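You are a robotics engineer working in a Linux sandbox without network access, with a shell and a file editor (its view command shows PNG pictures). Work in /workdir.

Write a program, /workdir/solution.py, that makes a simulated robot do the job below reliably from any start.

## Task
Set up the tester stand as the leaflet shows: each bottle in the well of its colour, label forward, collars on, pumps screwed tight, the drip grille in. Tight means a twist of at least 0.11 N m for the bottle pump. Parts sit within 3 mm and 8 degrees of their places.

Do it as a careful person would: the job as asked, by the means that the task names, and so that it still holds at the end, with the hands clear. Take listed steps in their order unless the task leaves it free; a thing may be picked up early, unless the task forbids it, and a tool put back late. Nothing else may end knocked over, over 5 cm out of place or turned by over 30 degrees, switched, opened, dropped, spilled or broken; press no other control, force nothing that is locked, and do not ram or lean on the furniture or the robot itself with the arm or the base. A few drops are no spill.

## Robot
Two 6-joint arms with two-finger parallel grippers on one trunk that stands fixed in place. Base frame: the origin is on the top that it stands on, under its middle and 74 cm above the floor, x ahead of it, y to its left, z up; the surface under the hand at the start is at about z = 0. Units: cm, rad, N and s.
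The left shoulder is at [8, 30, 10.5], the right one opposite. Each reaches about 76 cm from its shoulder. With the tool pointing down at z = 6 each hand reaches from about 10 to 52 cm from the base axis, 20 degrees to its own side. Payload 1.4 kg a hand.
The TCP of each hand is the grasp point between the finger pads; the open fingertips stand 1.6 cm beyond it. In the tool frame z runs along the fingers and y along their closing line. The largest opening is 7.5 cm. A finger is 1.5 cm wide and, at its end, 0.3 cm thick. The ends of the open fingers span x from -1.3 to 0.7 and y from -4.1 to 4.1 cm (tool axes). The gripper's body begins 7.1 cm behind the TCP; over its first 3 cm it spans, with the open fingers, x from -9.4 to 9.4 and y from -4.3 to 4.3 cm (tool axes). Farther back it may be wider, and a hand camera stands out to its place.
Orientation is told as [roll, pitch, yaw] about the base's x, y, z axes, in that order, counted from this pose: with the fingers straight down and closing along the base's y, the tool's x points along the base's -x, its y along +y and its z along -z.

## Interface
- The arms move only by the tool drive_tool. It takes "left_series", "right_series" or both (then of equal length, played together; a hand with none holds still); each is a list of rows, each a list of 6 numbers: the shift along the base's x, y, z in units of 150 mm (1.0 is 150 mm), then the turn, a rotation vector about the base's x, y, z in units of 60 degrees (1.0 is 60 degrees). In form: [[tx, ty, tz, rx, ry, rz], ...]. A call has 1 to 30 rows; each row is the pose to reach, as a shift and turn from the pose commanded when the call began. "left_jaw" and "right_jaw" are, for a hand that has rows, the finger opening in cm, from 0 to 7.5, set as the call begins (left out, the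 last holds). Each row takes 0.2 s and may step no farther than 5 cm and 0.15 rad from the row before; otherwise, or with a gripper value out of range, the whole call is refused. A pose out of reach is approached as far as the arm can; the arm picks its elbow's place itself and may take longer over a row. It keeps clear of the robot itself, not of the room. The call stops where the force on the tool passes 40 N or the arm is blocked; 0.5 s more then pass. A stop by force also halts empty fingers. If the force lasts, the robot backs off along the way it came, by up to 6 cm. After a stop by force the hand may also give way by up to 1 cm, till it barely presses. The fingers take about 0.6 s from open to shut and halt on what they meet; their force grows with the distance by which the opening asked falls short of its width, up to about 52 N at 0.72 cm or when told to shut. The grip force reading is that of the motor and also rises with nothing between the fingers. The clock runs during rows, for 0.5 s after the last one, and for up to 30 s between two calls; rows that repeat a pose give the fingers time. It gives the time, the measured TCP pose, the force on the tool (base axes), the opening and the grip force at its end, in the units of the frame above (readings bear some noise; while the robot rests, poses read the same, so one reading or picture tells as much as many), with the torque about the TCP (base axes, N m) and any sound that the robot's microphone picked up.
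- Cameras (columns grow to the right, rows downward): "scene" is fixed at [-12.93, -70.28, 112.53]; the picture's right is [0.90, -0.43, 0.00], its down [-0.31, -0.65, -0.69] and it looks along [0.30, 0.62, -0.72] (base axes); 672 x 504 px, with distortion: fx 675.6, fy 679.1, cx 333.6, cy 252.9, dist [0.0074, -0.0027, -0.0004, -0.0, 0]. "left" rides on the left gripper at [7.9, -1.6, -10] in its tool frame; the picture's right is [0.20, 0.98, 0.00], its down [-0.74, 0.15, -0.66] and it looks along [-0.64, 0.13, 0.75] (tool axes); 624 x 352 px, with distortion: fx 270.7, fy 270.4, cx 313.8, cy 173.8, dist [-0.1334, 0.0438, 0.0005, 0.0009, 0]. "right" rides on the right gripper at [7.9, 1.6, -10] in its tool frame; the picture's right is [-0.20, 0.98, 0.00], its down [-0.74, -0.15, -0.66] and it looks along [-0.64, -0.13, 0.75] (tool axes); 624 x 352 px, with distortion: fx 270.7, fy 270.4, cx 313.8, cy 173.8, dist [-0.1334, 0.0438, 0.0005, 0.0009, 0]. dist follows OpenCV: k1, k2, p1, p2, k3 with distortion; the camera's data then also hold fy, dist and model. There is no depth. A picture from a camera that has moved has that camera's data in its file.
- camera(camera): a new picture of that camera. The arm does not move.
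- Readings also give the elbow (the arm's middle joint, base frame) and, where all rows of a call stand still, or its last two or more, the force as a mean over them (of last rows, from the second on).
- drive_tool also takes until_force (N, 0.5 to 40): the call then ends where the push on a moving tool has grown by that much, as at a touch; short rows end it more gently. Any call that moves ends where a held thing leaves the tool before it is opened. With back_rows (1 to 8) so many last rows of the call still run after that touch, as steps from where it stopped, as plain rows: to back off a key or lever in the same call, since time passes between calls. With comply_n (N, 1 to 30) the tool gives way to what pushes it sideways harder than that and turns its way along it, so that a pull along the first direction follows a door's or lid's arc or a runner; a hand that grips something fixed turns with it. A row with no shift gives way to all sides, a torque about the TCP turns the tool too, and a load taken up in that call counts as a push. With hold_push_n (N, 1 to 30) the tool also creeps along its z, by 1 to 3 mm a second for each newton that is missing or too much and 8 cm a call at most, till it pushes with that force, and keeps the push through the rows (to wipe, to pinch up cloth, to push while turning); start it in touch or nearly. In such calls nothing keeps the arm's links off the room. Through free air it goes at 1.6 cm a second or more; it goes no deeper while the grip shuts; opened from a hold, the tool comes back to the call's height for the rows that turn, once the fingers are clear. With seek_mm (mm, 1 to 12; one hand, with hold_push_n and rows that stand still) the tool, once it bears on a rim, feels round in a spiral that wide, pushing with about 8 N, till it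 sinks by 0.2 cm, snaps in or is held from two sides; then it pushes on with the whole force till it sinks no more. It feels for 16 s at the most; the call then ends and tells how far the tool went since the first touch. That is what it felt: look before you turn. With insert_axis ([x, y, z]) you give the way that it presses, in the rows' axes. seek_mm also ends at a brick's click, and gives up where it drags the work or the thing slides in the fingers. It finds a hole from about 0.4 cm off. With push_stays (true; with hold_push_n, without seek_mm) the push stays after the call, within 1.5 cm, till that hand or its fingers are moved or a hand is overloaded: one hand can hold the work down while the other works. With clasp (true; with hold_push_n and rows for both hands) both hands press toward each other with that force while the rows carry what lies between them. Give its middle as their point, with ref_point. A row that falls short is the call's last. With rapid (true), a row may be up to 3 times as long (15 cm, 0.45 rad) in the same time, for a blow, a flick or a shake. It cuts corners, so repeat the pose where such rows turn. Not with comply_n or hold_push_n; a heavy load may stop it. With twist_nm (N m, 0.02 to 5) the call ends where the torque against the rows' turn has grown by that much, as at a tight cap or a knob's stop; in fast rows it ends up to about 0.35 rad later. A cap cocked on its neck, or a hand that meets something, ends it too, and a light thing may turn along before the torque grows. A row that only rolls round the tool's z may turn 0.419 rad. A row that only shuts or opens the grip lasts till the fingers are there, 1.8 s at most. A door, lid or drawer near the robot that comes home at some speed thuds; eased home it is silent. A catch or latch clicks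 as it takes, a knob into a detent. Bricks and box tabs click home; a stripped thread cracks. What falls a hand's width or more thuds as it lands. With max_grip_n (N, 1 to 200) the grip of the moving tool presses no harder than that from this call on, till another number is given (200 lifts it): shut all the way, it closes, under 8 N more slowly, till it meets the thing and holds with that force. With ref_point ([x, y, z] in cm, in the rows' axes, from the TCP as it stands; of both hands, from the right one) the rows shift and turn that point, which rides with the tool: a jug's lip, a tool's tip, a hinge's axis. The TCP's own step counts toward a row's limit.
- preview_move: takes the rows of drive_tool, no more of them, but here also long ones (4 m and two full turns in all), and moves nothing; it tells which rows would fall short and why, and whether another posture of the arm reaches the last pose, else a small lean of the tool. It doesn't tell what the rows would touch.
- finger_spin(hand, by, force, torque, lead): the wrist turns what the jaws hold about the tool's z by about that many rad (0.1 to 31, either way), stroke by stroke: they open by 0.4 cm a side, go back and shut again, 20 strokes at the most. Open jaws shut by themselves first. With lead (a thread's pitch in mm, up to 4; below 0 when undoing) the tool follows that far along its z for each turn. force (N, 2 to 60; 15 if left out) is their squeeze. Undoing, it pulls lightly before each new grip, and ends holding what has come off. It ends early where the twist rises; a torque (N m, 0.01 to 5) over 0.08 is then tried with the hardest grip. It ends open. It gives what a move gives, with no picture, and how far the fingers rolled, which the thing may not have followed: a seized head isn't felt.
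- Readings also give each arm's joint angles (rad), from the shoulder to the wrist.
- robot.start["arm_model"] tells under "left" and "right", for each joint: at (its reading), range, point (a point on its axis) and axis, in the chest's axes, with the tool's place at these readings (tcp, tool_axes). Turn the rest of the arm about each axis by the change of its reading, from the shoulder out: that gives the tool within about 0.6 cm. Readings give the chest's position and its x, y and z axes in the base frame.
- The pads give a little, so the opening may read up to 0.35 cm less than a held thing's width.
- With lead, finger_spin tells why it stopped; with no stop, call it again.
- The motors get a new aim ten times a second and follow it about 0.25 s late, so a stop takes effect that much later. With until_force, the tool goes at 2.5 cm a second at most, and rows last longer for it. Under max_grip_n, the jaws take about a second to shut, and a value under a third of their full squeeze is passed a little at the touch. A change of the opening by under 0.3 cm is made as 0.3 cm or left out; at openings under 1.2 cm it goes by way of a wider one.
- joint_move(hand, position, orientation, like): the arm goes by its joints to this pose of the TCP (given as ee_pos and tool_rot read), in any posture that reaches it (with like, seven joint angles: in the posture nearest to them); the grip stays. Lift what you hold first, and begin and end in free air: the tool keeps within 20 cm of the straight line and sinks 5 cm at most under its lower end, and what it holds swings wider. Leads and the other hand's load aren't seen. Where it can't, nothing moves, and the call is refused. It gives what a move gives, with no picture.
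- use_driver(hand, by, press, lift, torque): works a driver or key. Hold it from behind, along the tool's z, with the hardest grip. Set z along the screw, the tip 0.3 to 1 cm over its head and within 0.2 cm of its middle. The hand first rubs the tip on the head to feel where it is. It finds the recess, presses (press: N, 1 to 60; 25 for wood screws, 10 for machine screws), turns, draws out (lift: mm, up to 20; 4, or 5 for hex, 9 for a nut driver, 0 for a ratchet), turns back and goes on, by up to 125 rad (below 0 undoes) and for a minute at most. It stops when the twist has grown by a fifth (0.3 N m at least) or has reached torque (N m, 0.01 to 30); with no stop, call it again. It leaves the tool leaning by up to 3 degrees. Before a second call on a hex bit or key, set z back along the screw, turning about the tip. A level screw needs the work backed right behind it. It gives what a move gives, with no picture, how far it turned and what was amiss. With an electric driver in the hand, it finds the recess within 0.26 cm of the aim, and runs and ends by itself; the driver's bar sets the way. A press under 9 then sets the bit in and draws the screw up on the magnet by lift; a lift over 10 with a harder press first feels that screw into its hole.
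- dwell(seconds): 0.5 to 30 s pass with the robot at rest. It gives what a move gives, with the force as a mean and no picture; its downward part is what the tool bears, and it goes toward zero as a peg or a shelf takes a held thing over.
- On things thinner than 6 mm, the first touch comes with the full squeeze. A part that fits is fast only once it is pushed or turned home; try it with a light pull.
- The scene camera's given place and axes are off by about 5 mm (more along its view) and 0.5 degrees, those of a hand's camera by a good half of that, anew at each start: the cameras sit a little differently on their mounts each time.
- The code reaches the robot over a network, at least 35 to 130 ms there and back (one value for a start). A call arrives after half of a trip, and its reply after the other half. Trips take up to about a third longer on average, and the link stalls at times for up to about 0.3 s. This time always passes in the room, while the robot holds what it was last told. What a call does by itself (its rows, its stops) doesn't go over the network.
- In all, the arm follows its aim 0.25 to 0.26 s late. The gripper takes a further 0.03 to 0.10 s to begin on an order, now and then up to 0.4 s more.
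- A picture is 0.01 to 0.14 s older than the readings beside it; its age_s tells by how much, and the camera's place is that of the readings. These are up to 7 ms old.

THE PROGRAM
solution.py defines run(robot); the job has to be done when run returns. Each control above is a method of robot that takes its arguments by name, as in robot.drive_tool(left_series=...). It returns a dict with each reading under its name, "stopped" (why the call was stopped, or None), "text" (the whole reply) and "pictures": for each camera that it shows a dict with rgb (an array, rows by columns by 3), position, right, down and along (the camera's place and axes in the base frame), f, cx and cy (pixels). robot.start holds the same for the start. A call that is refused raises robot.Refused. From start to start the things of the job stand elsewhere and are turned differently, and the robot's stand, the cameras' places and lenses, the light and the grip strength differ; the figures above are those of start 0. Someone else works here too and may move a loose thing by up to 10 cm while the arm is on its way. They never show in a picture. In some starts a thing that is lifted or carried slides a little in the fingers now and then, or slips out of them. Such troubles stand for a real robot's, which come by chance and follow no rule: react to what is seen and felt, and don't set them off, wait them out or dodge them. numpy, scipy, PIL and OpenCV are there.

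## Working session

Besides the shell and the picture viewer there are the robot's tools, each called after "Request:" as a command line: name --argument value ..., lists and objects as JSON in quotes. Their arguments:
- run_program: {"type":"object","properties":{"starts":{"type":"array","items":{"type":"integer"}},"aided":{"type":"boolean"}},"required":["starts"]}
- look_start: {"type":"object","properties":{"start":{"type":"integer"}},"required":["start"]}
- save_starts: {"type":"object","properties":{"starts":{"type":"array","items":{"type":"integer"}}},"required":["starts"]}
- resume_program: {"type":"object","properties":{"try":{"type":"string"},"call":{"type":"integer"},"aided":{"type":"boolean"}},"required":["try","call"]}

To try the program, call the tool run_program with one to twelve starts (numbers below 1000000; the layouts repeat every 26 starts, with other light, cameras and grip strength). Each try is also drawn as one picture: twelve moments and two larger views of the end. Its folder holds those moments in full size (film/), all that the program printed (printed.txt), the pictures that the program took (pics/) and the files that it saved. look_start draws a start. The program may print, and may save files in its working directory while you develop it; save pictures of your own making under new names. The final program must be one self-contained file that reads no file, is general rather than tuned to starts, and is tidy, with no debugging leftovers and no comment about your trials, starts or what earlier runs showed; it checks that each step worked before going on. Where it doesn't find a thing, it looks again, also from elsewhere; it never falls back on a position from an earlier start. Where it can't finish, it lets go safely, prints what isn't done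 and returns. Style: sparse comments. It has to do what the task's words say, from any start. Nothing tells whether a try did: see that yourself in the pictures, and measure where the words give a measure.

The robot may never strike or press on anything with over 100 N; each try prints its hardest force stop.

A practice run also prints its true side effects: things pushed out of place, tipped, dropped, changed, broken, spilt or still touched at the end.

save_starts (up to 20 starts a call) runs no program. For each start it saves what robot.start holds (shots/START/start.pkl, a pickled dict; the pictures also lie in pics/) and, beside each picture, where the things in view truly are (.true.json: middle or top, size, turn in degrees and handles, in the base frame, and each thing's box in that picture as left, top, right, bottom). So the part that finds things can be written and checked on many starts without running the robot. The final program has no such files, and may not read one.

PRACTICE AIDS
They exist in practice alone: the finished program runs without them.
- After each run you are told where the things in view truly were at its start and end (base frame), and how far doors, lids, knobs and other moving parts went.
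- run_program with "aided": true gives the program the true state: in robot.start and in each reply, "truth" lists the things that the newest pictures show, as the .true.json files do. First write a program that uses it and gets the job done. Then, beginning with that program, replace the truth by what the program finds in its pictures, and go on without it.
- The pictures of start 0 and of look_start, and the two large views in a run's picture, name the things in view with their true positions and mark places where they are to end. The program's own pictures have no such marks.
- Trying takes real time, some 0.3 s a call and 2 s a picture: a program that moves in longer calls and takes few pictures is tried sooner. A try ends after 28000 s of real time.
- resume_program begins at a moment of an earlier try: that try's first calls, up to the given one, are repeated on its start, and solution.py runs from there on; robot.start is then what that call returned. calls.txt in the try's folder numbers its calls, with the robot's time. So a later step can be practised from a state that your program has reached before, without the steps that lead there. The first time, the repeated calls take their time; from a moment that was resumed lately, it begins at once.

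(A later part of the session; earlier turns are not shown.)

```bash
cd /workdir; cat dev/p2.py dev/p3.py
```

```text
# ---------------------------------------------------------------- the things

Solid = namedtuple("Solid", "frame half radius")


def block(x, y, low, high, radius=0.0, at=np.eye(4)):
    """An upright box with half sizes x and y, its upright edges rounded."""
    return Solid(at @ pose((0, 0, (low + high) / 2)), np.array([x, y, (high - low) / 2]), radius)


def drum(radius, low, high, at=np.eye(4)):
    return block(radius, radius, low, high, radius, at)


def rim(x, y, radius, z, count=24):
    a = (np.arange(count) + 0.5) * 2 * PI / count
    way = np.c_[np.cos(a), np.sin(a)]
    return np.c_[np.sign(way) * (x - radius, y - radius) + radius * way, z + 0 * a]


def octagon(x, y, z, chamfer=0.46):
    return np.r_[grid([-x, x], [chamfer - y, y - chamfer], [z]), grid([chamfer - x, x - chamfer], [-y, y], [z])]


def corners(solid):
    (x, y, z), count = solid.half, 12 if solid.radius else 4
    return carry(solid.frame, np.r_[rim(x, y, solid.radius, -z, count), rim(x, y, solid.radius, z, count)])


# the heights over the seat at which a part meets an opening and at which it is surely in, and the play that it has there
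Gate = namedtuple("Gate", "entry inside play")
Grips = namedtuple("Grips", "tool width opening cost")


def leaning(turns, leans):
    """Tool axes that point down, lean toward the side away from the camera and are turned about the vertical."""
    return rot(np.outer(turns, EZ)) @ TOOL_DOWN @ rot(np.outer(leans, -EY))


def pinching(axes, x, tip):
    """Tool poses with the fingertips' pads over (x, 0) and their lowest corner at the height tip."""
    position = -axes @ (0.05, 0, 1.1) + np.outer(x, EX)
    position[:, 2] = tip - (axes[:, 2] @ np.transpose([(-0.45, 0, 1.55), (0.6, 0, 1.6), (-1.3, 0, 0.3)])).min(1)
    return pose(position, axes)


def with_openings(tool, width, cost):
    width = width + np.zeros(len(tool))
    return Grips(np.r_[tool, tool], np.r_[width, width], np.r_[width + 2.4, width + 1.1], np.r_[cost, cost + 1.5])


class Thing:
    """A part goes to its seat through GATES and is let go at the height RELEASE over it; the open hand stands BACK from it."""

    SOLIDS, GATES, MARGIN, RELEASE, BACK, SQUEEZE = (), (), 0.0, -0.3, 4.5, 45
    SPREAD, FINEST = (2.0, 2.0, 0.2, 0.012, 0.012, 0.4), 99

    def __init__(self, place, colour=None):
        self.pose, self.colour = place, colour
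        self.spread, self.merit, self.views = np.diag(np.square(self.SPREAD)), 0.0, []
        self.sure, self.seated, self.failures, self.label = False, False, 0, 0.0

    def __str__(self):
        return " ".join(filter(None, (self.colour, type(self).__name__.lower())))

    def solids(self, place=None):
        return [s._replace(frame=(self.pose if place is None else place) @ s.frame) for s in self.SOLIDS]

    def variants(self, place):
        """Other poses that look much the same."""
        return []

    def odds(self, place):
        """How natural it is for the thing to rest like that."""
        return 1.0

    def resting(self):
        """Its pose when it is put down on the origin."""
        return np.eye(4)

    @property
    def centre(self):
        return point(self.pose, self.SOLIDS[0].frame[:3, 3])

    @property
    def hover(self):
        return self.GATES[0].entry + 1.2

    @property
    def tilt(self):
        return angle_between(self.pose[:3, 2], EZ)

    @cached_property
    def skin(self):
        """Points all over the thing, in its own frame."""
        points = []
        for s in self.SOLIDS:
            if s.radius:
                levels = np.linspace(-s.half[2], s.half[2], 2 + int(s.half[2]))
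                local = np.concatenate([rim(*s.half[:2], s.radius, z, 8 if s.radius > 0.5 else 2) for z in levels])
            else:
                local = grid(*[np.linspace(-h, h, 2 + int(h / 1.2)) for h in s.half])
            points.append(carry(s.frame, local))
        return np.concatenate(points)


class Stand(Thing):
    """Its x runs along it to the right and its y to the back."""

    LENGTH, DEPTH, TOP = 16.4, 6.25, 3.2
    WELLS = grid((np.arange(4) - 1.5) * 8.2, [2.76], [0.8])
    TROUGH = np.array([0, -3.5, 2.6])
    TAGS = grid(WELLS[:, 0], [-0.375], [TOP + 0.04])
    SOLIDS = block(LENGTH, DEPTH, 0, TOP), block(LENGTH + 2.2, 1.4, 0, 0.5)
    colours = ("tag",) * 4

    def draw(self, edges):
        def free(points):
            return (points[:, 2] > self.TOP - 0.01) | ((np.abs(points[:, 1]) > 2) & (points[:, 1] > 0.01 - self.DEPTH))

        edges.outline(corners(self.SOLIDS[0]), "purple", 0.7, keep=free)
        for tag, paint in zip(self.TAGS, self.colours):
            edges.outline(tag + grid([-2.3, 2.3], [-0.445, 0.445], [0]), paint)


class Rack(Thing):
    BESIDE_STAND = flat(32.0, -1.45)
    SOLIDS, MARGIN = (block(7.1, 7.1, 0, 7.9), block(9.4, 1.4, 0, 0.5)), 0.2

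    def draw(self, edges):
        edges.outline(corners(self.SOLIDS[0]), "shade", 0.9)
        for hole in grid([-4.23, 4.23], [-4.23, 4.23], [0]):
            edges.outline(circle(0.68, 7.9, 12) + hole, "shade", 0.4, weight=1.5)


class Leaflet(Thing):
    FACE = pose((0, -9.65, 0), rot(-28 * DEG * EX))
    SOLIDS, MARGIN = (block(21, 2.5, 0, 30, at=FACE @ pose((0, 2.5, 0))), block(21, 9.65, 0, 0.3)), 0.7

    def draw(self, edges):
        edges.outline(carry(self.FACE, grid([-21, 21], [0], [0.2, 29.9])), "shine", 1.0)


class Wall(Thing):
    SOLIDS = (block(150, 20, 0, 100, at=pose((0, 20, 0))),)


class Bottle(Thing):
    """It stands on its origin, with the label toward -y."""

    SHOULDER, MOUTH, GATES, BACK = 9.0, 11.4, (Gate(2.4, 0.2, 0.3),), 6.5
    SOLIDS = block(2.3, 1.8, 0, SHOULDER, 0.55), drum(1.1, SHOULDER, MOUTH)
    BODY = np.r_[octagon(2.26, 1.75, 0), octagon(2.26, 1.75, 8.63), octagon(2.0, 1.5, SHOULDER - 0.03)]
    NECK = np.r_[circle(1.04, SHOULDER), circle(1.04, 10.2)]
    THREAD = np.r_[circle(1.08, 10.2), circle(1.08, 11.2), circle(0.93, MOUTH)]
    LABEL = grid([-1.7, 1.7], [-1.75], [2.52, 7.92])

    def draw(self, edges):
        paint, facing = "any " + self.colour, unit(edges.eye - np.outer([5, self.SHOULDER, self.MOUTH], EZ))

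        def plain(points):
            return ((points[:, 2] > 2.8) | (not self.seated)) & ((points[:, 2] < 8.9) | (abs(facing[1, 2] - 0.15) > 0.15))

        edges.outline(self.BODY, paint, 0.35, behind=[self.NECK, self.THREAD], keep=plain)
        edges.outline(self.THREAD, paint, 0.2, behind=[self.BODY, self.NECK])
        edges.outline(self.NECK, paint, 0.2, behind=[self.BODY, self.THREAD])
        if facing[0, 1] < -0.3:
            edges.outline(self.LABEL, paint, 0.5, hole=True, keep=plain)
        if facing[2, 2] > 0.3 and norm(edges.eye) < 60:
            edges.outline(circle(0.8, self.MOUTH), "shade", 0.25)

    def variants(self, place):
        return [place @ flat(0, 0, yaw) for yaw in np.arange(1, 10) * PI / 5]

    def odds(self, place):
        return 1.0 if place[2, 2] > 0.99 else 0.8

    def grips(self):
        turn, lean = grid(np.arange(4) * PI / 2, np.arange(-90, 91, 9) * DEG).T
        narrow = np.abs(np.sin(turn)) < 0.5
        body = with_openings(pose((0, 0, 6.5), leaning(turn, lean)), np.where(narrow, 3.6, 4.6),
                             2 * (lean - 0.35) ** 2 + 0.4 * narrow)
        turn, lean = grid(np.arange(18) * PI / 9, np.array([66, 80]) * DEG).T
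        axes = leaning(turn, lean)
        neck = with_openings(pose(10.4 * EZ - axes @ (0.05, 0, 0.7), axes), 2.2, 4 + 0 * turn)
        return Grips(*map(np.concatenate, zip(body, neck)))


class Collar(Thing):
    SOLIDS, GATES, RELEASE = (drum(1.76, 0, 1),), (Gate(2.4, 1.55, 0.2),), 0.25
    SPREAD = (1.5, 1.5, 0.2, 0.02, 0.02, 0.01)
    OUTSIDE, BORE = np.r_[circle(1.76, 0, 32), circle(1.76, 1, 32)], (circle(1.2, 0, 32), circle(1.2, 1, 32))

    def draw(self, edges):
        edges.outline(self.OUTSIDE, "yellow", 0.25)
        for ring, other in (self.BORE, self.BORE[::-1]):
            edges.outline(ring, "yellow", 0.25, inside=[other], hole=True)

    def grips(self):
        turn, lean = grid(np.arange(24) * PI / 12, np.arange(-30, 41, 10) * DEG).T
        return with_openings(pinching(leaning(turn, lean), 0 * turn, 0.1), 3.5, 3.5 * lean ** 2)


class Grille(Thing):
    TOP, SLOTS, GATES = 1.4, np.arange(-13.0, 14), (Gate(0.6, -0.3, 0.22),)
    SPREAD, FINEST = (0.3, 0.3, 0.3, 0.012, 0.012, 0.03), 2
    SOLIDS = (block(14, 1.8, 0, TOP),)

    def draw(self, edges):
        edges.rectangles(grid(self.SLOTS, [0], [self.TOP]), 0.21, 1.5, "shade")

    def grips(self):
        turn, lean, x = grid([0, PI], np.arange(-32, 33, 8) * DEG, [-4, -2, 0, 2, 4]).T
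        return with_openings(pinching(leaning(turn, lean), x, 0.65), 3.6, 10 * lean ** 2 + 0.25 * x ** 2)


class Pump(Thing):
    """Its origin is under the cap, with the head toward +z and the spout toward +x."""

    TIP, REST, GATES = -7.1, 10.5, (Gate(8.0, 4.8, 0.6), Gate(0.9, -0.2, 0.22))
    SPREAD = (1.2, 1.2, 0.6, 0.14, 0.14, 0.14)
    SOLIDS = (drum(1.52, 0, 1.85), drum(1.35, 1.85, 4.25), block(0.95, 0.36, 3.35, 4.1, at=pose((2, 0, 0))),
              drum(0.42, -1.6, 0), drum(0.22, TIP, -1.6))
    CAP = np.r_[circle(1.52, 0), circle(1.52, 1.85)]
    HEAD = np.r_[circle(1.35, 2.45), circle(1.35, 3.9), circle(1.05, 4.25)]
    SPOUT = grid([1.2, 2.95], [-0.36, 0.36], [3.35, 4.1])
    HOUSING = np.r_[circle(0.42, 0, 12), circle(0.42, -1.2, 12), circle(0.22, -1.8, 12)]
    TUBE = np.r_[circle(0.22, -2, 12), circle(0.22, TIP + 0.4, 12), circle(0.15, TIP, 12)]

    def draw(self, edges):
        edges.outline(self.CAP, "black", 0.25, behind=[self.HEAD, self.HOUSING, self.SPOUT])
        edges.outline(self.HEAD, "black", 0.25, behind=[self.CAP, self.SPOUT])
        edges.outline(self.SPOUT, "black", 0.2, behind=[self.HEAD, self.CAP])
        if not self.seated:
            paint = "white" if self.tilt > 0.9 else "slender"
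            edges.outline(self.TUBE, paint, 0.3, behind=[self.CAP, self.HEAD, self.HOUSING])
            edges.outline(self.HOUSING, paint, 0.2, behind=[self.CAP, self.HEAD, self.TUBE])

    def variants(self, place):
        return [place @ flat(0, 0, roll) for roll in np.arange(1, 7) * 2 * PI / 7]

    def odds(self, place):
        return 0.82 + 0.18 * math.exp(-0.5 * ((place[2, 3] - 1.65) / 0.5) ** 2 - 0.5 * ((place[2, 2] + 0.06) / 0.12) ** 2)

    def resting(self):
        roll = math.atan2(self.pose[2, 1], self.pose[2, 0]) if self.tilt > 0.5 else PI / 2
        axes = rot(-93 * DEG * EY) @ rot(-math.copysign(min(abs(roll), 1.75), roll) * EZ)
        return pose(1.55 * EZ + axes @ (0, 0, 1.4) * (1, 1, 0), axes)

    def grips(self):
        level = math.atan2(self.pose[2, 1], self.pose[2, 0])
        rolls = np.arange(-2, 3) * 10 * DEG if self.tilt > 0.5 else np.arange(-4, 5) * 20 * DEG
        side, roll, lean = grid([0, PI], rolls, np.array([-90, -78, -66, -55, 46, 55, 64, 73, 82, 91, 102]) * DEG).T
        axes = leaning(level + side + roll, lean)
        tool = pose(0.95 * EZ - axes @ (0.05, 0, 0.75), axes)
        grips = with_openings(tool, 3.04, 14 * roll ** 2 * (self.tilt > 0.5) + 1.0 * (lean < 0) + 0.5 * (np.abs(lean) - 1.2) ** 2)
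        gaps = [distance_to(solid, carry(grips.tool, balls[:, :3])) - balls[:, 3]
                for balls in map(finger_balls, (3.1, 4.2, 5.4)) for solid in self.SOLIDS[2:3]]
        return Grips(*(column[np.min(gaps, (0, 2)) > 0.12] for column in grips))


# ---------------------------------------------------------------- the robot's shape

FINGER = np.array([(0.46, 0, 1.6), (0.745, 0.19, 1.35), (0.79, 0.656, -1.41), (0.86, 1.92, -4.6),
                   (-0.47, -0.04, 1.25), (-1.56, -0.05, 0.0), (-3.99, 0.06, -3.0)])
# along a finger: z, its far and near edges in x, its thickness, and the number of balls across it
FINGER_CUTS = ((1.45, -0.5, 0.65, 0.3, 3), (0.8, -1.0, 0.75, 0.36, 3), (0.0, -1.6, 0.8, 0.48, 4),
               (-0.9, -2.3, 0.8, 0.62, 4), (-1.9, -3.1, 0.8, 0.9, 4), (-3.1, -4.1, 0.85, 1.35, 4),
               (-4.5, -5.2, 0.9, 1.9, 4), (-6.0, -7.5, 0.9, 2.4, 4))
LINK_BALLS = {1: [(0, 0, z, 4.2) for z in (8, 14, 20)],
              2: [(3, 0, 3, 6.5)] + [(x, 0, 6, 3.6) for x in (10, 15, 20, 24)],
              3: [(0, 0, 0, 4.5), (7.4, 0, 7, 4), (7.4, 0, 3, 3.6)],
              5: [(0, 0, 0, 3.4), (4, 0, 0, 3.4)]}


def draw_fingers(edges, width):
    for side in (-1, 1):
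        ends = (FINGER + (0, width / 2, 0)) * (1, side, 1)
        for i, j in ((0, 1), (1, 2), (2, 3), (4, 5), (5, 6)):
            z = (ends[i, 2] + ends[j, 2]) / 2
            inner = (-0.3, side * (width / 2 + 0.15), z - 0.5) if i < 4 else (0.7, side * (width / 2 + 0.2), z)
            edges.line(ends[i], ends[j], np.array(inner), "dark", 0.15 if i in (0, 1, 4) else 0.3)


def finger_clouds(width):
    tip = [(0.5, 0, 1.65), (0.8, 0.25, 1.45), (-0.4, 0, 1.5), (-0.4, 0.25, 1.45),
           (0.8, 0, -1.4), (0.8, 0.7, -1.4), (-2.7, 0, -1.4), (-2.7, 0.7, -1.4)]
    root = tip[4:] + [(0.9, 0, -7), (0.9, 2.5, -5.6), (0.9, 2.5, -7), (-7.2, 0, -7), (-7.2, 2.5, -7)]
    return [(np.array(piece) + (0, width / 2, 0)) * (1, side, 1) for piece in (tip, root) for side in (-1, 1)]


def finger_balls(width):
    """Balls (x, y, z, radius) that fill the fingers, in the tool's frame."""
    return np.array([(x, side * (width + thick) / 2, z, thick / 2) for side in (-1, 1)
                     for z, far, near, thick, count in FINGER_CUTS
                     for x in np.linspace(far + thick / 2, near - thick / 2, count)])


def gripper_balls(hand, width):
    balls = [(x, y, -8.4, 1.7) for x in (-7.9, -5.4, -3, -0.6) for y in (-2.9, 0, 2.9)]
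    aside = -1.7 if hand == "left" else 1.7
    balls += [(x, aside * x / 8.6, -11.8, 1.2) for x in (1, 3.5, 6)] + [(8.6, aside, -10.9, 2.0)]
    return np.r_[finger_balls(width), balls]


def moved_balls(frames, balls):
    balls = np.asarray(balls, float)
    centres = carry(frames, balls[:, :3])
    return np.concatenate([centres, np.broadcast_to(balls[:, 3:], centres.shape[:-1] + (1,))], -1)


def arm_balls(hand, q, at_tool):
    frames = links(hand, q)
    return np.concatenate([moved_balls(frames[k], balls) for k, balls in (*LINK_BALLS.items(), (6, at_tool))], -2)


# ---------------------------------------------------------------- calibration

class Calibration:
    """The cameras' true mounts, the joints' true zeros and the stand's place, from pictures of stand and fingers."""

    PARTS = {"left": 0, "right": 12, "scene": 24, "stand": 30}
    MOUNT = [0.17, 0.19, 0.45, 0.005, 0.005, 0.005]
    ZEROS = [0.015, 0.015, 0.025, 0.035, 0.035, 0.07]
    SPREAD = np.array((MOUNT + ZEROS) * 2 + [0.5, 0.5, 1.0, 0.009, 0.009, 0.009, 20, 20, 1])
    PLAY = np.array([0.0025, 0.001, 0.0015, 0.002, 0.004, 0.002])
    FLOOR = np.diag(np.array([0.04, 0.04, 0.04, 0.001, 0.001, 0.001]) ** 2)

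    def __init__(self, given):
        self.given, self.sightings, self.origin = given, [], np.eye(4)
        self.x, self.covariance = np.zeros(33), np.diag(self.SPREAD ** 2)
        self.anchors = np.zeros(33), np.diag(self.SPREAD ** -2)

    def mount(self, camera, x=None):
        k = self.PARTS[camera]
        return nudged(self.given[camera], (self.x if x is None else x)[k:k + 6])

    def zeros(self, hand, x=None):
        k = self.PARTS[hand] + 6
        return (self.x if x is None else x)[k:k + 6]

    def stand(self, x=None):
        return self.origin @ flat(*(self.x if x is None else x)[30:])

    def camera(self, camera, q, x=None):
        if camera == "scene":
            return self.mount(camera, x) + np.zeros(np.shape(q)[:-1] + (4, 4))
        return forward(camera, q + self.zeros(camera, x)) @ self.mount(camera, x)

    def apparent(self, camera, q, assumed, x=None):
        """Where the stand seems to be in a picture whose camera is assumed at that pose."""
        return assumed @ inv(self.camera(camera, q, x)) @ self.stand(x)

    def slopes(self, camera, q, assumed):
        here, k = self.apparent(camera, q, assumed), self.PARTS[camera]
        out = np.zeros(here.shape[:-2] + (6, 33))
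        for i in [*range(k, k + (6 if camera == "scene" else 12)), 30, 31, 32]:
            out[..., i] = displacement(here, self.apparent(camera, q, assumed, self.x + 1e-4 * np.eye(33)[i])) / 1e-4
        return here, out

    def noise(self, camera, slopes):
        if camera == "scene":
            return 4 * self.FLOOR
        joints = slopes[:, self.PARTS[camera] + 6:][:, :6] * self.PLAY
        return joints @ joints.T + self.FLOOR

    def see_fingers(self, hand, pictures):
        """Finds the camera's mount from pictures of the open, empty fingers."""
        k, given = self.PARTS[hand], self.given[hand]
        places = [picture.pose for picture in pictures]
        masks = [picture.hidden for picture in pictures]
        for picture in pictures:
            picture.pose, picture.hidden = given, np.zeros_like(picture.hidden)
        slopes = np.array([displacement(np.eye(4), given @ inv(nudged(given, 1e-4 * e))) / 1e-4 for e in np.eye(6)]).T
        spread = slopes @ np.diag(self.SPREAD[k:k + 6] ** 2) @ slopes.T
        fit = Fit(lambda edges: draw_fingers(edges, pictures[0].width), np.eye(4), pictures, spread, (16, 10, 6, 3, 2, 2))
        for picture, place, mask in zip(pictures, places, masks):
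            picture.pose, picture.hidden = place, mask
        if fit.quality > 0.35:
            information = slopes.T @ fit.information @ slopes / max(1.0, fit.support / 80)
            self.anchors[0][k:k + 6] = step_between(given, inv(fit.pose) @ given)
            self.anchors[1][k:k + 6, k:k + 6] = information + np.diag(self.SPREAD[k:k + 6] ** -2)
            self.solve()
        return fit.quality > 0.35

    def see_stand(self, picture, draw, covers=None):
        """Fits the stand in a picture, learns from it and sets the picture's pose to match."""
        camera, q = picture.camera, picture.q
        picture.pose = self.camera(camera, q)
        start, slopes = self.slopes(camera, q, picture.pose)
        noise = self.noise(camera, slopes)
        spread = slopes @ self.covariance @ slopes.T + 4 * noise
        root = np.linalg.cholesky(spread)
        marks = Stand.TAGS
        uv = picture.project(carry(start, marks))
        if not picture.shows(uv).any():
            return False
        doubt = math.sqrt(sum(np.mean(norm(picture.project(carry(displaced(start, d), marks)) - uv)[picture.shows(uv)] ** 2)
                              for d in root.T))
        reaches = [r for r in (26, 16, 10, 6) if r < 3.5 * doubt] + [4, 3, 2, 2]
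        best, random = None, np.random.default_rng(0)
        for attempt in range(6 if doubt > 4 else 1):
            guess = displaced(start, root @ random.normal(size=6) * (attempt > 0))
            fit = Fit(draw, guess, [picture], spread, reaches, start, covers)
            best = fit if best is None or fit.support > best.support else best
            if best.quality > 0.7:
                break
        if best.support < (50 if doubt > 6 else 20) or best.quality < (0.5 if doubt > 6 else 0.35) or best.strain > 5:
            return False
        blur = np.linalg.inv(best.information + 1e-3 * np.linalg.inv(spread))
        measured = displaced(start, (spread + blur) @ np.linalg.solve(spread, displacement(start, best.pose)))
        self.sightings.append((camera, q, picture.pose, measured, np.linalg.inv(blur + noise)))
        self.solve()
        picture.pose = self.stand() @ inv(best.pose) @ picture.pose
        return True

    def solve(self):
        for _ in range(2):
            centre, stiffness = self.anchors
            stiffness, pull = stiffness.copy(), stiffness @ (self.x - centre)
            for camera in ("left", "right", "scene"):
                own = [s[1:] for s in self.sightings if s[0] == camera][-1 if camera == "scene" else -60:]
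                if own:
                    q, assumed, measured, weight = map(np.array, zip(*own))
                    here, slopes = self.slopes(camera, q, assumed)
                    miss = displacement(measured, here)
                    if len(own) > 4:
                        weight = weight / (1 + np.einsum("ni,nij,nj->n", miss, weight, miss) / 25)[:, None, None]
                    stiffness += np.einsum("nia,nij,njb->ab", slopes, weight, slopes, optimize=True)
                    pull += np.einsum("nia,nij,nj->a", slopes, weight, miss)
            self.covariance = np.linalg.inv(stiffness)
            self.x = self.x - self.covariance @ pull
```

```bash
cd /workdir; cat dev/p4.py
```

```text
# ---------------------------------------------------------------- keeping clear

FAR = 4.0
MAST = np.array([(0, 0, 2, 6.0)] + [(-0.25 * z, 0, z, 4.0) for z in range(6, 60, 5)])


def distance_to(solid, points):
    d = np.abs((points - solid.frame[:3, 3]) @ solid.frame[:3, :3]) - solid.half
    x, y = d[..., 0] + solid.radius, d[..., 1] + solid.radius
    side = np.hypot(np.maximum(x, 0), np.maximum(y, 0)) + np.minimum(np.maximum(x, y), 0) - solid.radius
    return np.hypot(np.maximum(side, 0), np.maximum(d[..., 2], 0)) + np.minimum(np.maximum(side, d[..., 2]), 0)


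class Room:
    """What one arm has to keep clear of: things, and the balls of the mast and the other arm."""

    def __init__(self, hand, things, balls, ground=0.0):
        self.hand, self.balls, self.ground = hand, balls, ground
        self.solids = [(solid, thing.MARGIN) for thing in things for solid in thing.solids()]

    def gaps(self, balls):
        """For each set of balls, the least distance to anything but the table, up to FAR."""
        shape, balls = balls.shape[:-1], balls.reshape(-1, 4)
        gaps = np.full(len(balls), FAR)
        low, high = (balls[:, :3] - balls[:, 3:] - FAR).T.copy(), (balls[:, :3] + balls[:, 3:] + FAR).T.copy()

        def near(centre, size):
            a, b = centre - size, centre + size
            k = np.flatnonzero((low[2] < b[2]) & (low[1] < b[1]) & (high[1] > a[1]))
            return k[(low[0, k] < b[0]) & (high[0, k] > a[0])]

        for solid, margin in self.solids:
            k = near(solid.frame[:3, 3], np.abs(solid.frame[:3, :3]) @ solid.half)
            if len(k):
                gaps[k] = np.minimum(gaps[k], distance_to(solid, balls[k, :3]) - balls[k, 3] - margin)
        for group in self.balls:
            a, b = (group[:, :3] - group[:, 3:]).min(0), (group[:, :3] + group[:, 3:]).max(0)
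            k = near((a + b) / 2, (b - a) / 2)
            if len(k):
                gaps[k] = np.minimum(gaps[k], (cdist(balls[k, :3], group[:, :3]) - group[:, 3]).min(1) - balls[k, 3])
        return gaps.reshape(shape).min(-1)

    def clearance(self, q, at_tool, table=0.0):
        """The arm's least distance to the room and to itself; the table counts as that much farther unless it is hit."""
        if not len(q):
            return np.zeros(0)
        balls = arm_balls(self.hand, q, at_tool)
        own = sum(map(len, LINK_BALLS.values()))
        hand = balls[:, own:]
        column = np.hypot(norm(hand[..., :2] - BASES[self.hand][:2]), np.maximum(hand[..., 2] - 12, 0)) - 6.5 - hand[..., 3]
        folded = norm(hand[:, ::3, None, :3] - balls[:, None, :8, :3]) - hand[:, ::3, None, 3] - balls[:, None, :8, 3]
        tip = forward(self.hand, q)[:, None, :3, 3]
        balls[..., 3] += 0.04 * np.clip(norm(balls[..., :3] - tip) - 3, 0, 25)
        floor = (balls[:, own - 5:, 2] - balls[:, own - 5:, 3]).min(1) - self.ground
        return np.min([self.gaps(balls), floor + table * (floor > -0.05), column.min(1), folded.min((1, 2)) + 0.5], 0)


def travel(a, b):
    """Roughly how many rows it takes from one posture to another."""
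    return norm((b - a) * (11, 10, 9, 7, 7, 6))


def route(room, start, goal, at_tool, pool, upright=None):
    """Postures that lead clear of the room from start to goal, high up where that is no long way round."""
    hand = room.hand
    ends = room.clearance(np.array([start, goal]), at_tool, 0.5)

    def between(a, b):
        return a + (b - a) * np.linspace(0, 1, 3 + int(2.2 * travel(a, b)))[:, None]

    def passable(q):
        tools = forward(hand, q)
        grown = [gap - 0.25 + 0.12 * travel(end, q) for gap, end in zip(ends, (start, goal))]
        good = room.clearance(q, at_tool, 0.5) >= np.minimum(2.2, np.minimum(*grown))
        return good if upright is None else good & (tools[:, 2, :3] @ upright[0] > math.cos(upright[1]))

    raised = [end + (0, -lift, bend, pitch, 0, 0) for end in (start, goal)
              for lift, bend, pitch in ((0.12, 0, 0.1), (0.25, 0, 0.1), (0.3, -0.15, 0.1), (0.45, 0.1, 0.1), (0.5, -0.2, 0.2))]
    raised += [(a + b) / 2 for a, b in zip(raised[:5], raised[5:])]
    nearest = pool[np.argsort(travel(start, pool) + travel(goal, pool))]
    for count in (6, 60, 160):
        nodes = np.r_[raised, nearest[:3 * count:3]]
        nodes = nodes[slack(nodes) > 0.1]
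        nodes = np.r_[[start, goal], nodes[passable(nodes)] if len(nodes) else nodes]
        heights = [carry(forward(hand, nodes[:, None] * share + nodes * (1 - share)), at_tool[::9, :3])[..., 2].min(-1)
                   for share in (0.17, 0.5, 0.83)]
        cost = travel(nodes[:, None], nodes) * (1 + 0.15 * np.clip(13 - np.array(heights), 0, 13).mean(0)) + 3
        known = set()
        for _ in range(40 + count):
            before = dijkstra(cost, indices=0, return_predecessors=True)[1]
            if before[1] < 0:
                break
            way = [1]
            while way[0]:
                way.insert(0, before[way[0]])
            for a, b in zip(way, way[1:]):
                if (a, b) not in known and not passable(between(nodes[a], nodes[b])).all():
                    cost[a, b] = cost[b, a] = np.inf
                    break
                known.add((a, b))
            else:
                return nodes[way[1:]]
    return None


# ---------------------------------------------------------------- driving an arm

class Trouble(Exception):
    """A step did not work; it is looked at and tried anew."""


class Arm:
    """Joint angles are true ones unless they are called readings; the aim is what the motors are reckoned to be told."""

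    def __init__(self, robot, hand, calibration):
        self.robot, self.hand, self.calibration = robot, hand, calibration
        self.read(robot.start)
        self.aim, self.lost, self.sharp = self.reading.copy(), True, 1.0
        self.load, self.grip, self.seized, self.error, self.parked = None, np.eye(4), np.eye(4), np.eye(4), False

    def read(self, reply):
        self.reply, hand = reply, self.hand
        self.shown = pose(reply[hand + "_ee_pos"], Rotation.from_euler("xyz", reply[hand + "_tool_rot"]).as_matrix() @ TOOL_DOWN)
        self.reading = inverse(hand, self.shown)[0]
        joints = joints_read(hand, reply[hand + "_joint angles"])
        if np.abs(self.reading - joints).max() > 0.02:
            self.reading = joints
        self.width = reply[hand + "_gripper_width"]

    @property
    def zeros(self):
        return self.calibration.zeros(self.hand)

    @property
    def q(self):
        return self.reading + self.zeros

    @property
    def tool(self):
        return self.error @ forward(self.hand, self.q)

    def solve(self, tools):
        return inverse(self.hand, tools, self.zeros)

    def balls(self, width=None):
        balls = gripper_balls(self.hand, self.width if width is None else width)
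        if self.load is None:
            return balls
        return np.r_[balls, np.c_[carry(self.grip, self.load.skin), np.zeros(len(self.load.skin))]]

    def friction(self, q):
        """How far each joint stays behind its aim; the shoulder's share grows with the weight that it bears."""
        frames = links(self.hand, q)
        lever = sum(share * norm(frames[k][..., :2, 3] - BASES[self.hand][:2]) for k, share in ((2, 0.18), (3, 0.36), (5, 0.36), (6, 0.1)))
        out = np.tile([0.0055, 0, 0.014, 0.0125, 0.0145, 0.012], (len(q), 1))
        out[:, 1] = 0.0008 * np.maximum(lever - 4, 6)
        return out

    def send(self, aims, jaw=None, **options):
        aims = list(np.clip(aims, LOWER + 0.003, UPPER - 0.003))
        chain, k = [self.aim] + aims, 0
        while k < len(chain) - 1:
            step = displacement(*forward(self.hand, chain[k:k + 2]))
            if norm(step[:3]) > 4.9 or norm(step[3:]) > 0.147:
                chain.insert(k + 1, (chain[k] + chain[k + 1]) / 2)
            else:
                k += 1
        if jaw is not None:
            options[self.hand + "_jaw"] = float(np.clip(jaw, 0, 7.5))
        for part in np.array_split(chain[1:], (len(chain) + 28) // 30):
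            rows = displacement(forward(self.hand, self.aim), forward(self.hand, part)) / np.repeat([15, PI / 3], 3)
            self.read(self.robot.drive_tool(**{self.hand + "_series": rows.tolist()}, **options))
            self.aim = part[-1]
            if self.reply["stopped"]:
                self.aim, self.lost = self.reading.copy(), True
                return self.reply["stopped"]
        return None

    def lead(self, path):
        """The aims for a path of postures: past each by what the joints' friction takes."""
        path = np.array(path) - self.zeros
        senses, sense = [], np.zeros(6)
        for step in np.diff(np.r_[[self.reading], path], axis=0):
            sense = np.where(np.abs(step) > 0.0012 / min(len(path), 4), np.sign(step), sense)
            senses.append(sense)
        return path + self.friction(path) * np.array(senses), sense

    def follow(self, path, free=True, **options):
        """Drives through postures, one a row; in free air, where it ends tells what the aim truly is."""
        aims, sense = self.lead(path)
        stopped = self.send(np.r_[aims, aims[-1:]], **options)
        if stopped:
            raise Trouble(f"the {self.hand} arm was stopped: {stopped}")
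        if free:
            lag, friction = self.aim - self.reading, self.friction(self.reading[None])[0]
            short = np.where(sense != 0, lag - friction * sense, lag - np.clip(lag, -friction, friction))
            self.aim = self.aim - short * np.where(self.lost | (np.abs(short) > 0.011), 0.9, 0.45)
            self.lost = False

    def glide(self, postures, pace=1.0, **options):
        path = [self.q]
        for q in postures:
            tools = forward(self.hand, path[-1] + (q - path[-1]) * np.linspace(0, 1, 9)[:, None])
            steps = displacement(tools[:-1], tools[1:])
            rows = 8 * max(norm(steps[:, :3]).max() / 4.6, norm(steps[:, 3:]).max() / 0.138)
            rows = max(rows, np.abs(q - path[-1]).max() / 0.2) / pace
            path += list(np.linspace(path[-1], q, 2 + int(rows))[1:]) + [q]
        self.follow(path[1:-1], **options)

    def line(self, tool, speed=8.0, **options):
        """Drives straight to a pose of the tool, at that many cm a second."""
        step = displacement(self.tool, tool)
        rows = 1 + int(5 * max(norm(step[:3]), 20 * norm(step[3:])) / speed)
        path, margin = self.solve(inv(self.error) @ blend(self.tool, tool, np.arange(1, rows + 1) / rows))
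        if margin.min() < -0.03:
            raise Trouble(f"the {self.hand} arm can't reach so far")
        self.follow(path, **options)

    def miss(self, tool, marks, weights=(1, 1, 0.4)):
        """How far the worst of some points of the tool is from where that pose has it."""
        return norm((carry(self.tool, marks) - carry(tool, marks)) * weights).max()

    def settle(self, tool, within, marks=np.outer([-3, 1], EZ), weights=(1, 1, 0.4)):
        for _ in range(4):
            if self.miss(tool, marks, weights) < within:
                break
            self.line(tool)

    def jaws(self, width, force=200):
        if self.send([self.aim], width, max_grip_n=force):
            raise Trouble(f"the {self.hand} fingers were stopped")

    def let_go(self, width):
        self.jaws(width)
        self.aim, self.lost, self.load = self.reading.copy(), True, None
```

```bash
cd /workdir; cat dev/p5.py dev/p6.py
```

```text
# ---------------------------------------------------------------- spotting things in a picture

AREA = np.array([(-35, -95), (90, 95)])


def fit_thing(thing, picture, starts, spread, reach, covers=None, prior=None):
    """The best fit from several starts; reach is how far off, in cm, the nearest start may be."""
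    def fit(start, pixels):
        return Fit(thing.draw, start, [picture], spread, pixels, start if prior is None else prior, covers)

    def merit(fit):
        return fit.support * math.sqrt(fit.quality) * thing.odds(fit.pose) - 0.5 * fit.strain ** 2

    first = float(np.clip(round(reach * picture.scale(starts[0][:3, 3])), 2, min(24, thing.FINEST)))
    rough = [r for r in (first, round(first / 2), round(first / 4)) if r > 3] + [min(first, 3)]
    best = max((fit(start, rough) for start in starts), key=merit)
    if prior is None and best.quality > 0.25:
        best = max([best] + [fit(other, rough[-3:]) for other in thing.variants(best.pose)], key=merit)
    best = fit(best.pose, (2, 2))
    if isinstance(thing, Grille):
        best.pose = best.pose @ pose((count_slots(picture, best.pose, covers) or 0) * EX)
    return best


def blobs(picture, paint, free, z, areas):
    """Patches of a paint whose size would be within areas (square cm) at the height z: their middle pixels."""
    mask = ((picture.mask(paint) > 0.5) & free).astype(np.uint8)
    found = []
    for contour in cv2.findContours(cv2.morphologyEx(mask, cv2.MORPH_CLOSE, np.ones((3, 3))), cv2.RETR_EXTERNAL, cv2.CHAIN_APPROX_SIMPLE)[0]:
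        moments = cv2.moments(cv2.convexHull(contour))
        if moments["m00"] >= 6:
            uv = np.array([moments["m10"], moments["m01"]]) / moments["m00"]
            area = moments["m00"] / picture.scale(picture.on_level(uv, z)[0]) ** 2
            if areas[0] < area < areas[1]:
                found.append((area, uv))
    return [uv for _, uv in sorted(found, key=lambda item: -item[0])]


def guess_stands(picture):
    """The stand's likeliest places, by its purple top and its row of tags."""
    xs, ys, offsets = np.arange(-5, 80, 0.5), np.arange(-70, 70, 0.5), np.arange(-19, 19.1, 0.5)
    uv = picture.project(grid(xs, ys, [Stand.TOP])).reshape(len(xs), len(ys), 2)
    purple, tags = sample(picture.mask("purple"), uv), sample(picture.mask("tag"), uv)
    top = np.where(picture.shows(uv), np.maximum(purple, tags) - 0.4, 0).astype(np.float32)
    found = []
    for yaw in np.arange(-177, 0, 3) * DEG:
        x, y = (grid(offsets, offsets) @ rot(EZ * yaw)[:2, :2]).T.reshape(2, len(offsets), -1)
        inside = (np.abs(x) < Stand.LENGTH) & (np.abs(y) < Stand.DEPTH)
        tag = inside & (np.abs(x % 8.2 - 4.1) < 2.3) & (np.abs(y - Stand.TAGS[0, 1]) < 0.5)
        score = cv2.filter2D(top, -1, 1.0 * inside) + cv2.filter2D(tags, -1, 6.0 * tag - 0.7 * inside)
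        i, j = np.unravel_index(score.argmax(), score.shape)
        found.append((score[i, j], flat(xs[i], ys[j], yaw)))
    return [place for _, place in sorted(found, key=lambda item: -item[0])[:3]]


def guess_bottles(picture, free, colour, floors):
    """Patches of the colour, each as a bottle that stands and as one that lies or leans."""
    turn, slope, level = grid(np.arange(24) * PI / 12, np.array([-15, 0, 15, 35, 55]) * DEG, [0, Stand.TOP]).T
    axes = rot(np.outer(turn, EZ)) @ rot(np.outer(PI / 2 - slope, EX))
    inner = np.r_[grid([-1.6, 1.6], [-1.2, 1.2], [0.4, 2, 5, 8.3]), grid([0], [0], [9.5, 10.2, 11, 11])]
    paint = cv2.morphologyEx(picture.mask("any " + colour), cv2.MORPH_CLOSE, np.ones((5, 5)))
    for uv in blobs(picture, colour, free, 5.5, (4, 90)):
        yield [flat(*picture.on_level(uv, z)[0, :2], yaw) for z in (5, 3, 7.5) for yaw in np.arange(3) * PI / 3], Bottle.SPREAD
        middles = picture.on_level(np.tile(uv, (len(turn), 1)), 2 + 4 * np.abs(np.sin(slope)) + level)
        places = pose(middles, axes) @ pose(-4.8 * EZ)
        scores = sample(paint, picture.project(carry(places, inner))).mean(1) - 0.15 * np.abs(slope) - 0.02 * level
        yield [places[k] @ flat(0, 0, yaw) for k in np.argsort(-scores)[:7] for yaw in (0, PI / 2)], (2, 2, 1.2, 0.2, 0.2, 0.2)


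def guess_collars(picture, free, colour, floors):
    for uv in blobs(picture, "yellow", free, 0.5, (0.6, 30)):
        yield [pose(spot + shift - 0.6 * EZ) for spot in floors(picture, uv, 0.6)
               for shift in np.r_[[0 * EX], circle(1.3, 0, 4)]], Collar.SPREAD


def pump_attitudes(turns, slopes, rolls):
    """A pump's axes when its tube points that way and rises by slope, its spout rolled from straight down."""
    turn, slope, roll = grid(turns, slopes, rolls).T
    return rot(np.outer(turn, EZ)) @ rot(np.outer(-PI / 2 - slope, EY)) @ rot(np.outer(roll + PI, EZ))


def from_above(picture, step, z):
    """A grid over the table, and its pixels."""
    xs, ys = (np.arange(*ends, step) for ends in AREA.T)
    return xs, ys, picture.project(grid(xs, ys, [z])).reshape(len(xs), len(ys), 2)


def guess_pumps(picture, free, colour, floors):
    """Black lumps of a pump head's size, each with the attitudes that best explain a white tube."""
    xs, ys, uv = from_above(picture, 0.4, 1.6)
    black = sample(cv2.morphologyEx(picture.mask("black"), cv2.MORPH_CLOSE, np.ones((3, 3))) * free, uv)
    lumps = cv2.GaussianBlur(black, (0, 0), 2.4) - 0.9 * cv2.GaussianBlur(black, (0, 0), 7)
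    i, j = np.nonzero((lumps >= cv2.dilate(lumps, np.ones((7, 7)))) & (lumps > 0.2))
    slopes = np.array([3.5, -22, -10, 18, 33]) * DEG
    axes = pump_attitudes(np.arange(72) * 5 * DEG, slopes, [0])
    level, tube = np.arange(len(axes)) % len(slopes) == 0, np.outer(np.linspace(2.6, 8.8, 12), -EZ)
    white = cv2.dilate(picture.mask("white"), np.ones((3, 3))) * free
    for k in np.argsort(-lumps[i, j])[:14]:
        starts = []
        for middle in floors(picture, uv[i[k], j[k]], 1.6):
            across = axes_from(middle - picture.pose[:3, 3], EX + 0.3 * EY)
            middles = middle + np.r_[[0 * EX], circle(0.5, 0, 6), circle(1, 0, 8)] @ across.T
            scores = sample(white, picture.project(carry(pose(middles[:, None], axes), tube))).mean(-1)
            scores -= 0.12 * norm(middles - middle)[:, None]
            if scores.max() > 0.2 or lumps[i[k], j[k]] > 0.4:
                best = [np.unravel_index((scores - 9 * skip).argmax(), scores.shape) for skip in (~level, level)]
                starts += [pose(middles[m], axes[n]) @ flat(0, 0, roll, -2.0) for m, n in best for roll in (-1.35, 1.35)]
        if starts:
            yield starts, Pump.SPREAD


def slot_contrast(picture, places, slots, rows):
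    """For each place, slot and group of rows, how much darker the slot is than the bars beside it; nan out of view."""
    uv = picture.project(carry(places, grid(np.r_[slots - 0.5, slots[-1] + 0.5, slots], np.ravel(rows), [Grille.TOP])))
    shade = np.where(picture.shows(uv), sample(picture.mask("shade"), uv), np.nan)
    bars, gaps = np.split(shade.reshape(len(places), -1, *np.shape(rows)).mean(3), [len(slots) + 1], 1)
    return gaps - np.maximum(bars[:, 1:], bars[:, :-1])


def best_run(gains, reach):
    """The row of gains, and the shift along it, at which a grille's slots gain most."""
    sums = np.lib.stride_tricks.sliding_window_view(np.nan_to_num(gains), len(Grille.SLOTS), axis=1).sum(2)
    row, shift = np.unravel_index((sums - 0.003 * np.abs(np.arange(-reach, reach + 1))).argmax(), sums.shape)
    return row, shift - reach


def count_slots(picture, place, covers):
    """How many slots farther on the grille truly lies, or None where neither of its ends is plain to see."""
    slots = np.arange(-36.0, 37)
    contrast = slot_contrast(picture, place[None], slots, [np.linspace(-1, 1, 7)])[0, :, 0]
    contrast[covers.block(picture.pose[:3, 3], carry(place, grid(slots, [0], [Grille.TOP])))] = np.nan
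    shares = np.clip(contrast / ndimage.maximum_filter1d(np.maximum(np.nan_to_num(contrast), 0.08), 5), 0, 1)
    shift = best_run(np.minimum(shares[None, 3:-3], 0.7) - 0.35, 20)[1]
    for side in (-1, 1):
        last = 36 + shift + 13 * side
        inner, outer = contrast[last - side * np.arange(3)].min(), contrast[last + side * np.arange(1, 3)].max()
        pitch = norm(np.diff(picture.project(carry(place, grid(slots[last] + (-0.5, 0.5), [0], [Grille.TOP]))), axis=0))
        if inner > 0.13 and outer < 0.25 * inner and pitch > 3.8:
            return shift
    return None


def align_grille(picture, place, sideways=0.3, turn=0.025, lengthwise=0):
    """The place near a guess at which a grille's slots match the picture best."""
    phases, slots = np.arange(-0.4, 0.5, 0.2), np.arange(-13.0 - lengthwise, 14 + lengthwise)

    def best(steps, rows):
        places = place @ pose(steps[:, :3] + Grille.TOP * EZ, rot(steps[:, 3:])) @ pose(-Grille.TOP * EZ)
        gains = np.sqrt(np.clip(slot_contrast(picture, places, slots, rows), 0, 0.5)).mean(2) - 0.2
        k, shift = best_run(gains - 0.004 * norm(steps * (1, 1, 1, 15, 15, 15))[:, None], lengthwise)
        return places[k] @ pose(shift * EX)

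    def in_plane(side, angle):
        return grid(phases, np.arange(-side, side + 0.01, 0.15 + 0.15 * (side > 0.5)), [0], [0], [0], np.linspace(-angle, angle, 7))

    place = best(in_plane(sideways, turn), [[-1.3], [0], [1.3]])
    toward = unit(point(inv(place), picture.pose[:3, 3]) * (0, 1, 1) - Grille.TOP * EZ)
    along, nearer, pitch = grid(phases, np.arange(-1.2, 1.21, 0.15), np.arange(-0.056, 0.06, 0.007)).T
    place = best(np.c_[np.outer(along, EX) + np.outer(nearer, toward), np.outer(pitch, np.cross(EX, toward))], [[-0.5, 0.5]])
    return best(in_plane(0.3, 0.025), [[-1.3], [0], [1.3]])


def guess_grilles(picture, free, colour, floors):
    """Stretches of table that are striped at the pitch of a grille's slots."""
    xs, ys, uv = from_above(picture, 0.25, Grille.TOP)
    shade, valid = sample(picture.mask("shade"), uv), sample(free.astype(np.float32), uv) > 0.99
    ripple = np.clip(shade - cv2.GaussianBlur(shade, (0, 0), 2), -0.12, 0.12) * cv2.erode(valid.astype(np.uint8), np.ones((5, 5)))
    offsets, turns = grid(*[np.arange(-11.5, 12) / 4] * 2), np.arange(36) * PI / 36
    waves = np.exp(2j * PI * offsets @ [np.cos(turns), np.sin(turns)]) * (norm(offsets) < 3)[:, None]
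    windows = np.lib.stride_tricks.sliding_window_view(ripple, (24, 24))[::6, ::6]
    i, j = np.nonzero(valid[12::6, 12::6][:windows.shape[0], :windows.shape[1]])
    strength, taken = np.abs(windows[i, j].reshape(-1, 576) @ waves.astype(np.complex64)), []
    for k in np.argsort(-strength.max(1))[:30] if len(i) else ():
        spot = np.array([xs[6 * i[k] + 12], ys[6 * j[k] + 12]])
        if strength[k].max() > 2.5 and len(taken) < 2 and all(norm(spot - other) > 14 for other in taken):
            taken.append(spot)
            yield [align_grille(picture, flat(*spot, turns[strength[k].argmax()]), 1.8, 0.1, 15)], Grille.SPREAD


GUESSES = {Bottle: guess_bottles, Collar: guess_collars, Pump: guess_pumps, Grille: guess_grilles}


def label_evidence(picture, bottle, covers):
    """Above 0 where the picture shows the label on the side where it should be, below 0 on the other side."""
    evidence = 0.0
    for side in (-1, 1):
        marks = carry(bottle.pose, grid(np.linspace(-1.3, 1.3, 5), [1.8 * side], np.linspace(4.2, 7.7, 6)))
        facing = side * bottle.pose[:3, 1] @ unit(picture.pose[:3, 3] - marks.mean(0))
        uv = picture.project(marks)
        top = picture.project(carry(bottle.pose, grid([-1.4, 0, 1.4], [1.6 * side], [8.7])))
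        seen = picture.shows(uv) & ~covers.block(picture.pose[:3, 3], marks)
        if facing > 0.2 and seen.mean() > 0.6 and picture.shows(top).any():
            hue = (PAINTS[bottle.colour][0]) * DEG
            angle, saturation = picture.chroma
            tint = (saturation * np.cos(angle * DEG - hue)).astype(np.float32)
            share = np.median(sample(tint, uv[seen])) / max(sample(tint, top[picture.shows(top)]).max(), 0.1)
            evidence += side * np.clip(share - 0.42, -0.3, 0.3) * min(facing, 0.6) * min(picture.scale(marks[0]), 12)
    return evidence


# ---------------------------------------------------------------- the robot in its room

def posture_pool(hand, count=2500):
    """Postures spread over the space above the table, with the tool between straight down and level."""
    random = np.random.default_rng(1)
    swing, out, z, turn = (random.uniform(*ends, 12 * count) for ends in ((-2.4, 2.4), (12, 62), (14, 36), (-2.1, 2.1)))
    swing *= np.where(np.arange(len(swing)) % 2, 1.0, 0.6)
    lean = np.c_[random.normal(0, 0.35, len(z)), -random.uniform(-0.45, 1.15, len(z)), 0 * z]
    tools = hinge(2, swing, BASES[hand] * (1, 1, 0)) @ pose(np.c_[out, 0 * z, z], rot(lean) @ leaning(turn, 0 * z))
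    q, margin = inverse(hand, tools)
    return q[margin > 0.14][:count]


PADS = np.array([0.05, 0, 0.7])


def has_flats(thing, grip):
    """Whether the pads lie on flat sides of the thing, not on a round part."""
    return isinstance(thing, Grille) or (isinstance(thing, Bottle) and point(inv(grip), PADS)[2] < Bottle.SHOULDER)


def squeezed(thing, grip):
    """The thing's pose in the tool's frame once the pads have centred it and squared it up."""
    closing = grip[1, :3] * (1, 1, 0)
    closing = closing * (np.abs(closing) == np.abs(closing).max()) if has_flats(thing, grip) else closing
    grip = turned(grip, np.cross(grip[:3, :3] @ unit(closing), EY), PADS)
    return shifted(grip, -grip[1, 3] * EY)


def in_grip(thing, tool, grip, slide):
    """How a held thing may lie otherwise than thought: it slides along the pads, swings between them, spins."""
    place = tool @ grip
    arm = place[:3, 3] - point(tool, PADS)
    sizes = np.array([slide, 0.05, slide, 0.008, 0.25 * slide, 0.008])
    spin = 0 if has_flats(thing, grip) or isinstance(thing, Collar) else 0.03 + 0.2 * slide
    ways = [np.r_[axis, 0, 0, 0] for axis in tool[:3, :3].T] + [np.r_[np.cross(axis, arm), axis] for axis in tool[:3, :3].T]
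    ways = np.c_[np.array(ways).T * sizes, np.r_[0, 0, 0, spin * place[:3, 2]]]
    return ways @ ways.T


class Rig:
    """The arms and cameras, and what is known of the things round them."""

    def __init__(self, robot):
        self.robot, self.calibration = robot, Calibration({})
        self.arms = {hand: Arm(robot, hand, self.calibration) for hand in HANDS}
        self.pools = {hand: posture_pool(hand) for hand in HANDS}
        self.stand, self.fixtures, self.things = None, [], []
        for camera, data in robot.start["pictures"].items():
            mount = Picture(data).given
            self.calibration.given[camera] = inv(self.arms[camera].shown) @ mount if camera in HANDS else mount

    def other(self, arm):
        return self.arms["right" if arm.hand == "left" else "left"]

    def standing(self, *without):
        held = [arm.load for arm in self.arms.values()]
        return [t for t in [self.stand] + self.fixtures + self.things if t and t not in held and t not in without]

    def room(self, arm, *without, alone=False):
        other = self.other(arm)
        balls = [MAST, np.array([(*BASES[other.hand][:2], z, 6.5) for z in (3, 11)])]
        if not alone:
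            balls.append(arm_balls(other.hand, other.q, other.balls()[::2] + (0, 0, 0, 1.2)))
        all_bottles_known = sum(isinstance(thing, Bottle) and thing.merit > 1 for thing in self.things) == len(COLOURS)
        return Room(arm.hand, self.standing(*without), balls, 0.0 if all_bottles_known or alone else 10.3)

    def covers(self, *without):
        held = [s for arm in self.arms.values() if arm.load and arm.load not in without for s in arm.load.solids(arm.tool @ arm.grip)]
        return Covers([s for thing in self.standing(*without) if thing.sure for s in thing.solids()] + held)

    def develop(self, camera, data):
        picture, arm = Picture(data, camera), self.arms.get(camera)
        if arm:
            reading, _ = inverse(camera, picture.given @ inv(self.calibration.given[camera]))
            arm.reading = reading if np.abs(reading - arm.reading).max() < 0.02 else arm.reading
            picture.q, picture.width, picture.pose = arm.reading, arm.width, self.calibration.mount(camera)
            for cloud in finger_clouds(arm.width):
                picture.hide(cloud, 3)
            picture.hidden[296:] = 1
        picture.pose = self.calibration.camera(camera, picture.q)
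        picture.hide_balls(MAST, 1)
        for each in self.arms.values():
            picture.hide(corners(block(5, 5, 0, 11, 5, flat(*BASES[each.hand][:2]))), 1)
            balls = arm_balls(each.hand, each.q, gripper_balls(each.hand, each.width)[-24:])
            picture.hide_balls(balls[:8] if each is arm else balls, 2)
            if each is not arm:
                for cloud in finger_clouds(each.width):
                    picture.hide(carry(each.tool, cloud), 4)
        return picture

    def look(self, camera, bottle=None):
        """A new picture; where it shows the stand, or that seated bottle, it tells where the camera and its hand truly are."""
        picture, arm = self.develop(camera, self.robot.camera(camera=camera)["pictures"][camera]), self.arms.get(camera)
        placed = self.stand and self.calibration.see_stand(picture, self.stand.draw, self.covers(self.stand))
        if placed:
            shift, self.stand.pose = self.calibration.stand() @ inv(self.stand.pose), self.calibration.stand()
            for thing in self.standing(self.stand):
                thing.pose = shift @ thing.pose
        if arm:
            picture.pose = picture.pose if placed else arm.error @ picture.pose
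            if bottle:
                fit = Fit(bottle.draw, bottle.pose, [picture], np.repeat([0.15 if placed else 0.4, 0.012], 3), (12, 7, 4, 2, 2),
                          covers=self.covers(bottle))
                if fit.quality > 0.35 and fit.support > 12:
                    picture.pose = shifted(picture.pose, (bottle.pose - fit.pose)[:3] @ (0, 0, 10.5, 1))
            picture.tool = picture.pose @ inv(self.calibration.mount(camera))
            arm.error = picture.tool @ inv(forward(camera, arm.q))
        return picture

    def see_load(self, arm, picture):
        """Finds how the held thing lies in the hand, where it may have slid or swung; tells whether it was seen there."""
        thing, tool, covers = arm.load, picture.tool, self.covers(arm.load)

        def fit(grip, slide, reaches):
            return Fit(thing.draw, tool @ grip, [picture], in_grip(thing, tool, grip, slide), np.minimum(reaches, thing.FINEST), covers=covers)

        best, starts = fit(arm.seized, 0.07, (4, 3, 2, 2)), [arm.seized]
        if best.quality < 0.85 * arm.sharp:
            swing, down = min(0.45, 3 / norm(thing.skin).max()), -tool[2, :3] * (1, 0, 1)
            starts = [shifted(turned(arm.seized, swing * share * EY, PADS), slide * down)
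                      for share, slide in grid([-1, -0.5, 0, 0.5, 1], [0, 0.7, 1.5][:2 + isinstance(thing, Bottle)])]
            if isinstance(thing, Grille):
                starts = [squeezed(thing, inv(tool) @ align_grille(picture, tool @ start)) for start in starts[::2]]
        other = max((fit(start, 0.35, (12, 7, 4, 3, 2)) for start in starts), key=lambda fit: fit.support)
        moved = other.support > 1.1 * best.support + 2 and other.quality > 0.4
        if moved:
            best, arm.seized = other, squeezed(thing, inv(tool) @ other.pose)
        seen = best.quality > 0.3 and best.support > 8
        if seen:
            arm.grip, arm.sharp = inv(tool) @ best.pose, best.quality if moved else max(best.quality, 0.9 * arm.sharp)
        thing.pose = tool @ arm.grip
        return seen

    def go(self, arm, goal, jaw=None, upright=None):
        """Takes the arm to a posture, clear of everything, with the other arm out of the way."""
        self.park(self.other(arm))
        self.steer(arm, goal, jaw, upright)

    def steer(self, arm, goal, jaw=None, upright=None):
        balls = arm.balls() if jaw is None or abs(jaw - arm.width) < 1 else np.r_[finger_balls(jaw)[::2], arm.balls()]
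        way = route(self.room(arm), arm.q, goal, balls, self.pools[arm.hand], upright)
        if way is None:
            raise Trouble(f"the {arm.hand} arm finds no free way")
        arm.error, arm.parked = np.eye(4), False
        arm.glide(way, jaw=jaw)

    def resting(self, arm, swing):
        outward = hinge(2, swing * np.sign(BASES[arm.hand][1]), BASES[arm.hand] * (1, 1, 0))
        return arm.solve(outward @ pose((25, 0, 21), leaning([0], [0.3])[0]))[0]

    def park(self, arm):
        if not arm.parked:
            postures = np.array([self.resting(arm, swing) for swing in (0.8, 1.2, 0.4, 1.6)])
            self.steer(arm, postures[self.room(arm).clearance(postures, arm.balls()).round(1).argmax()])
            arm.parked = True
```

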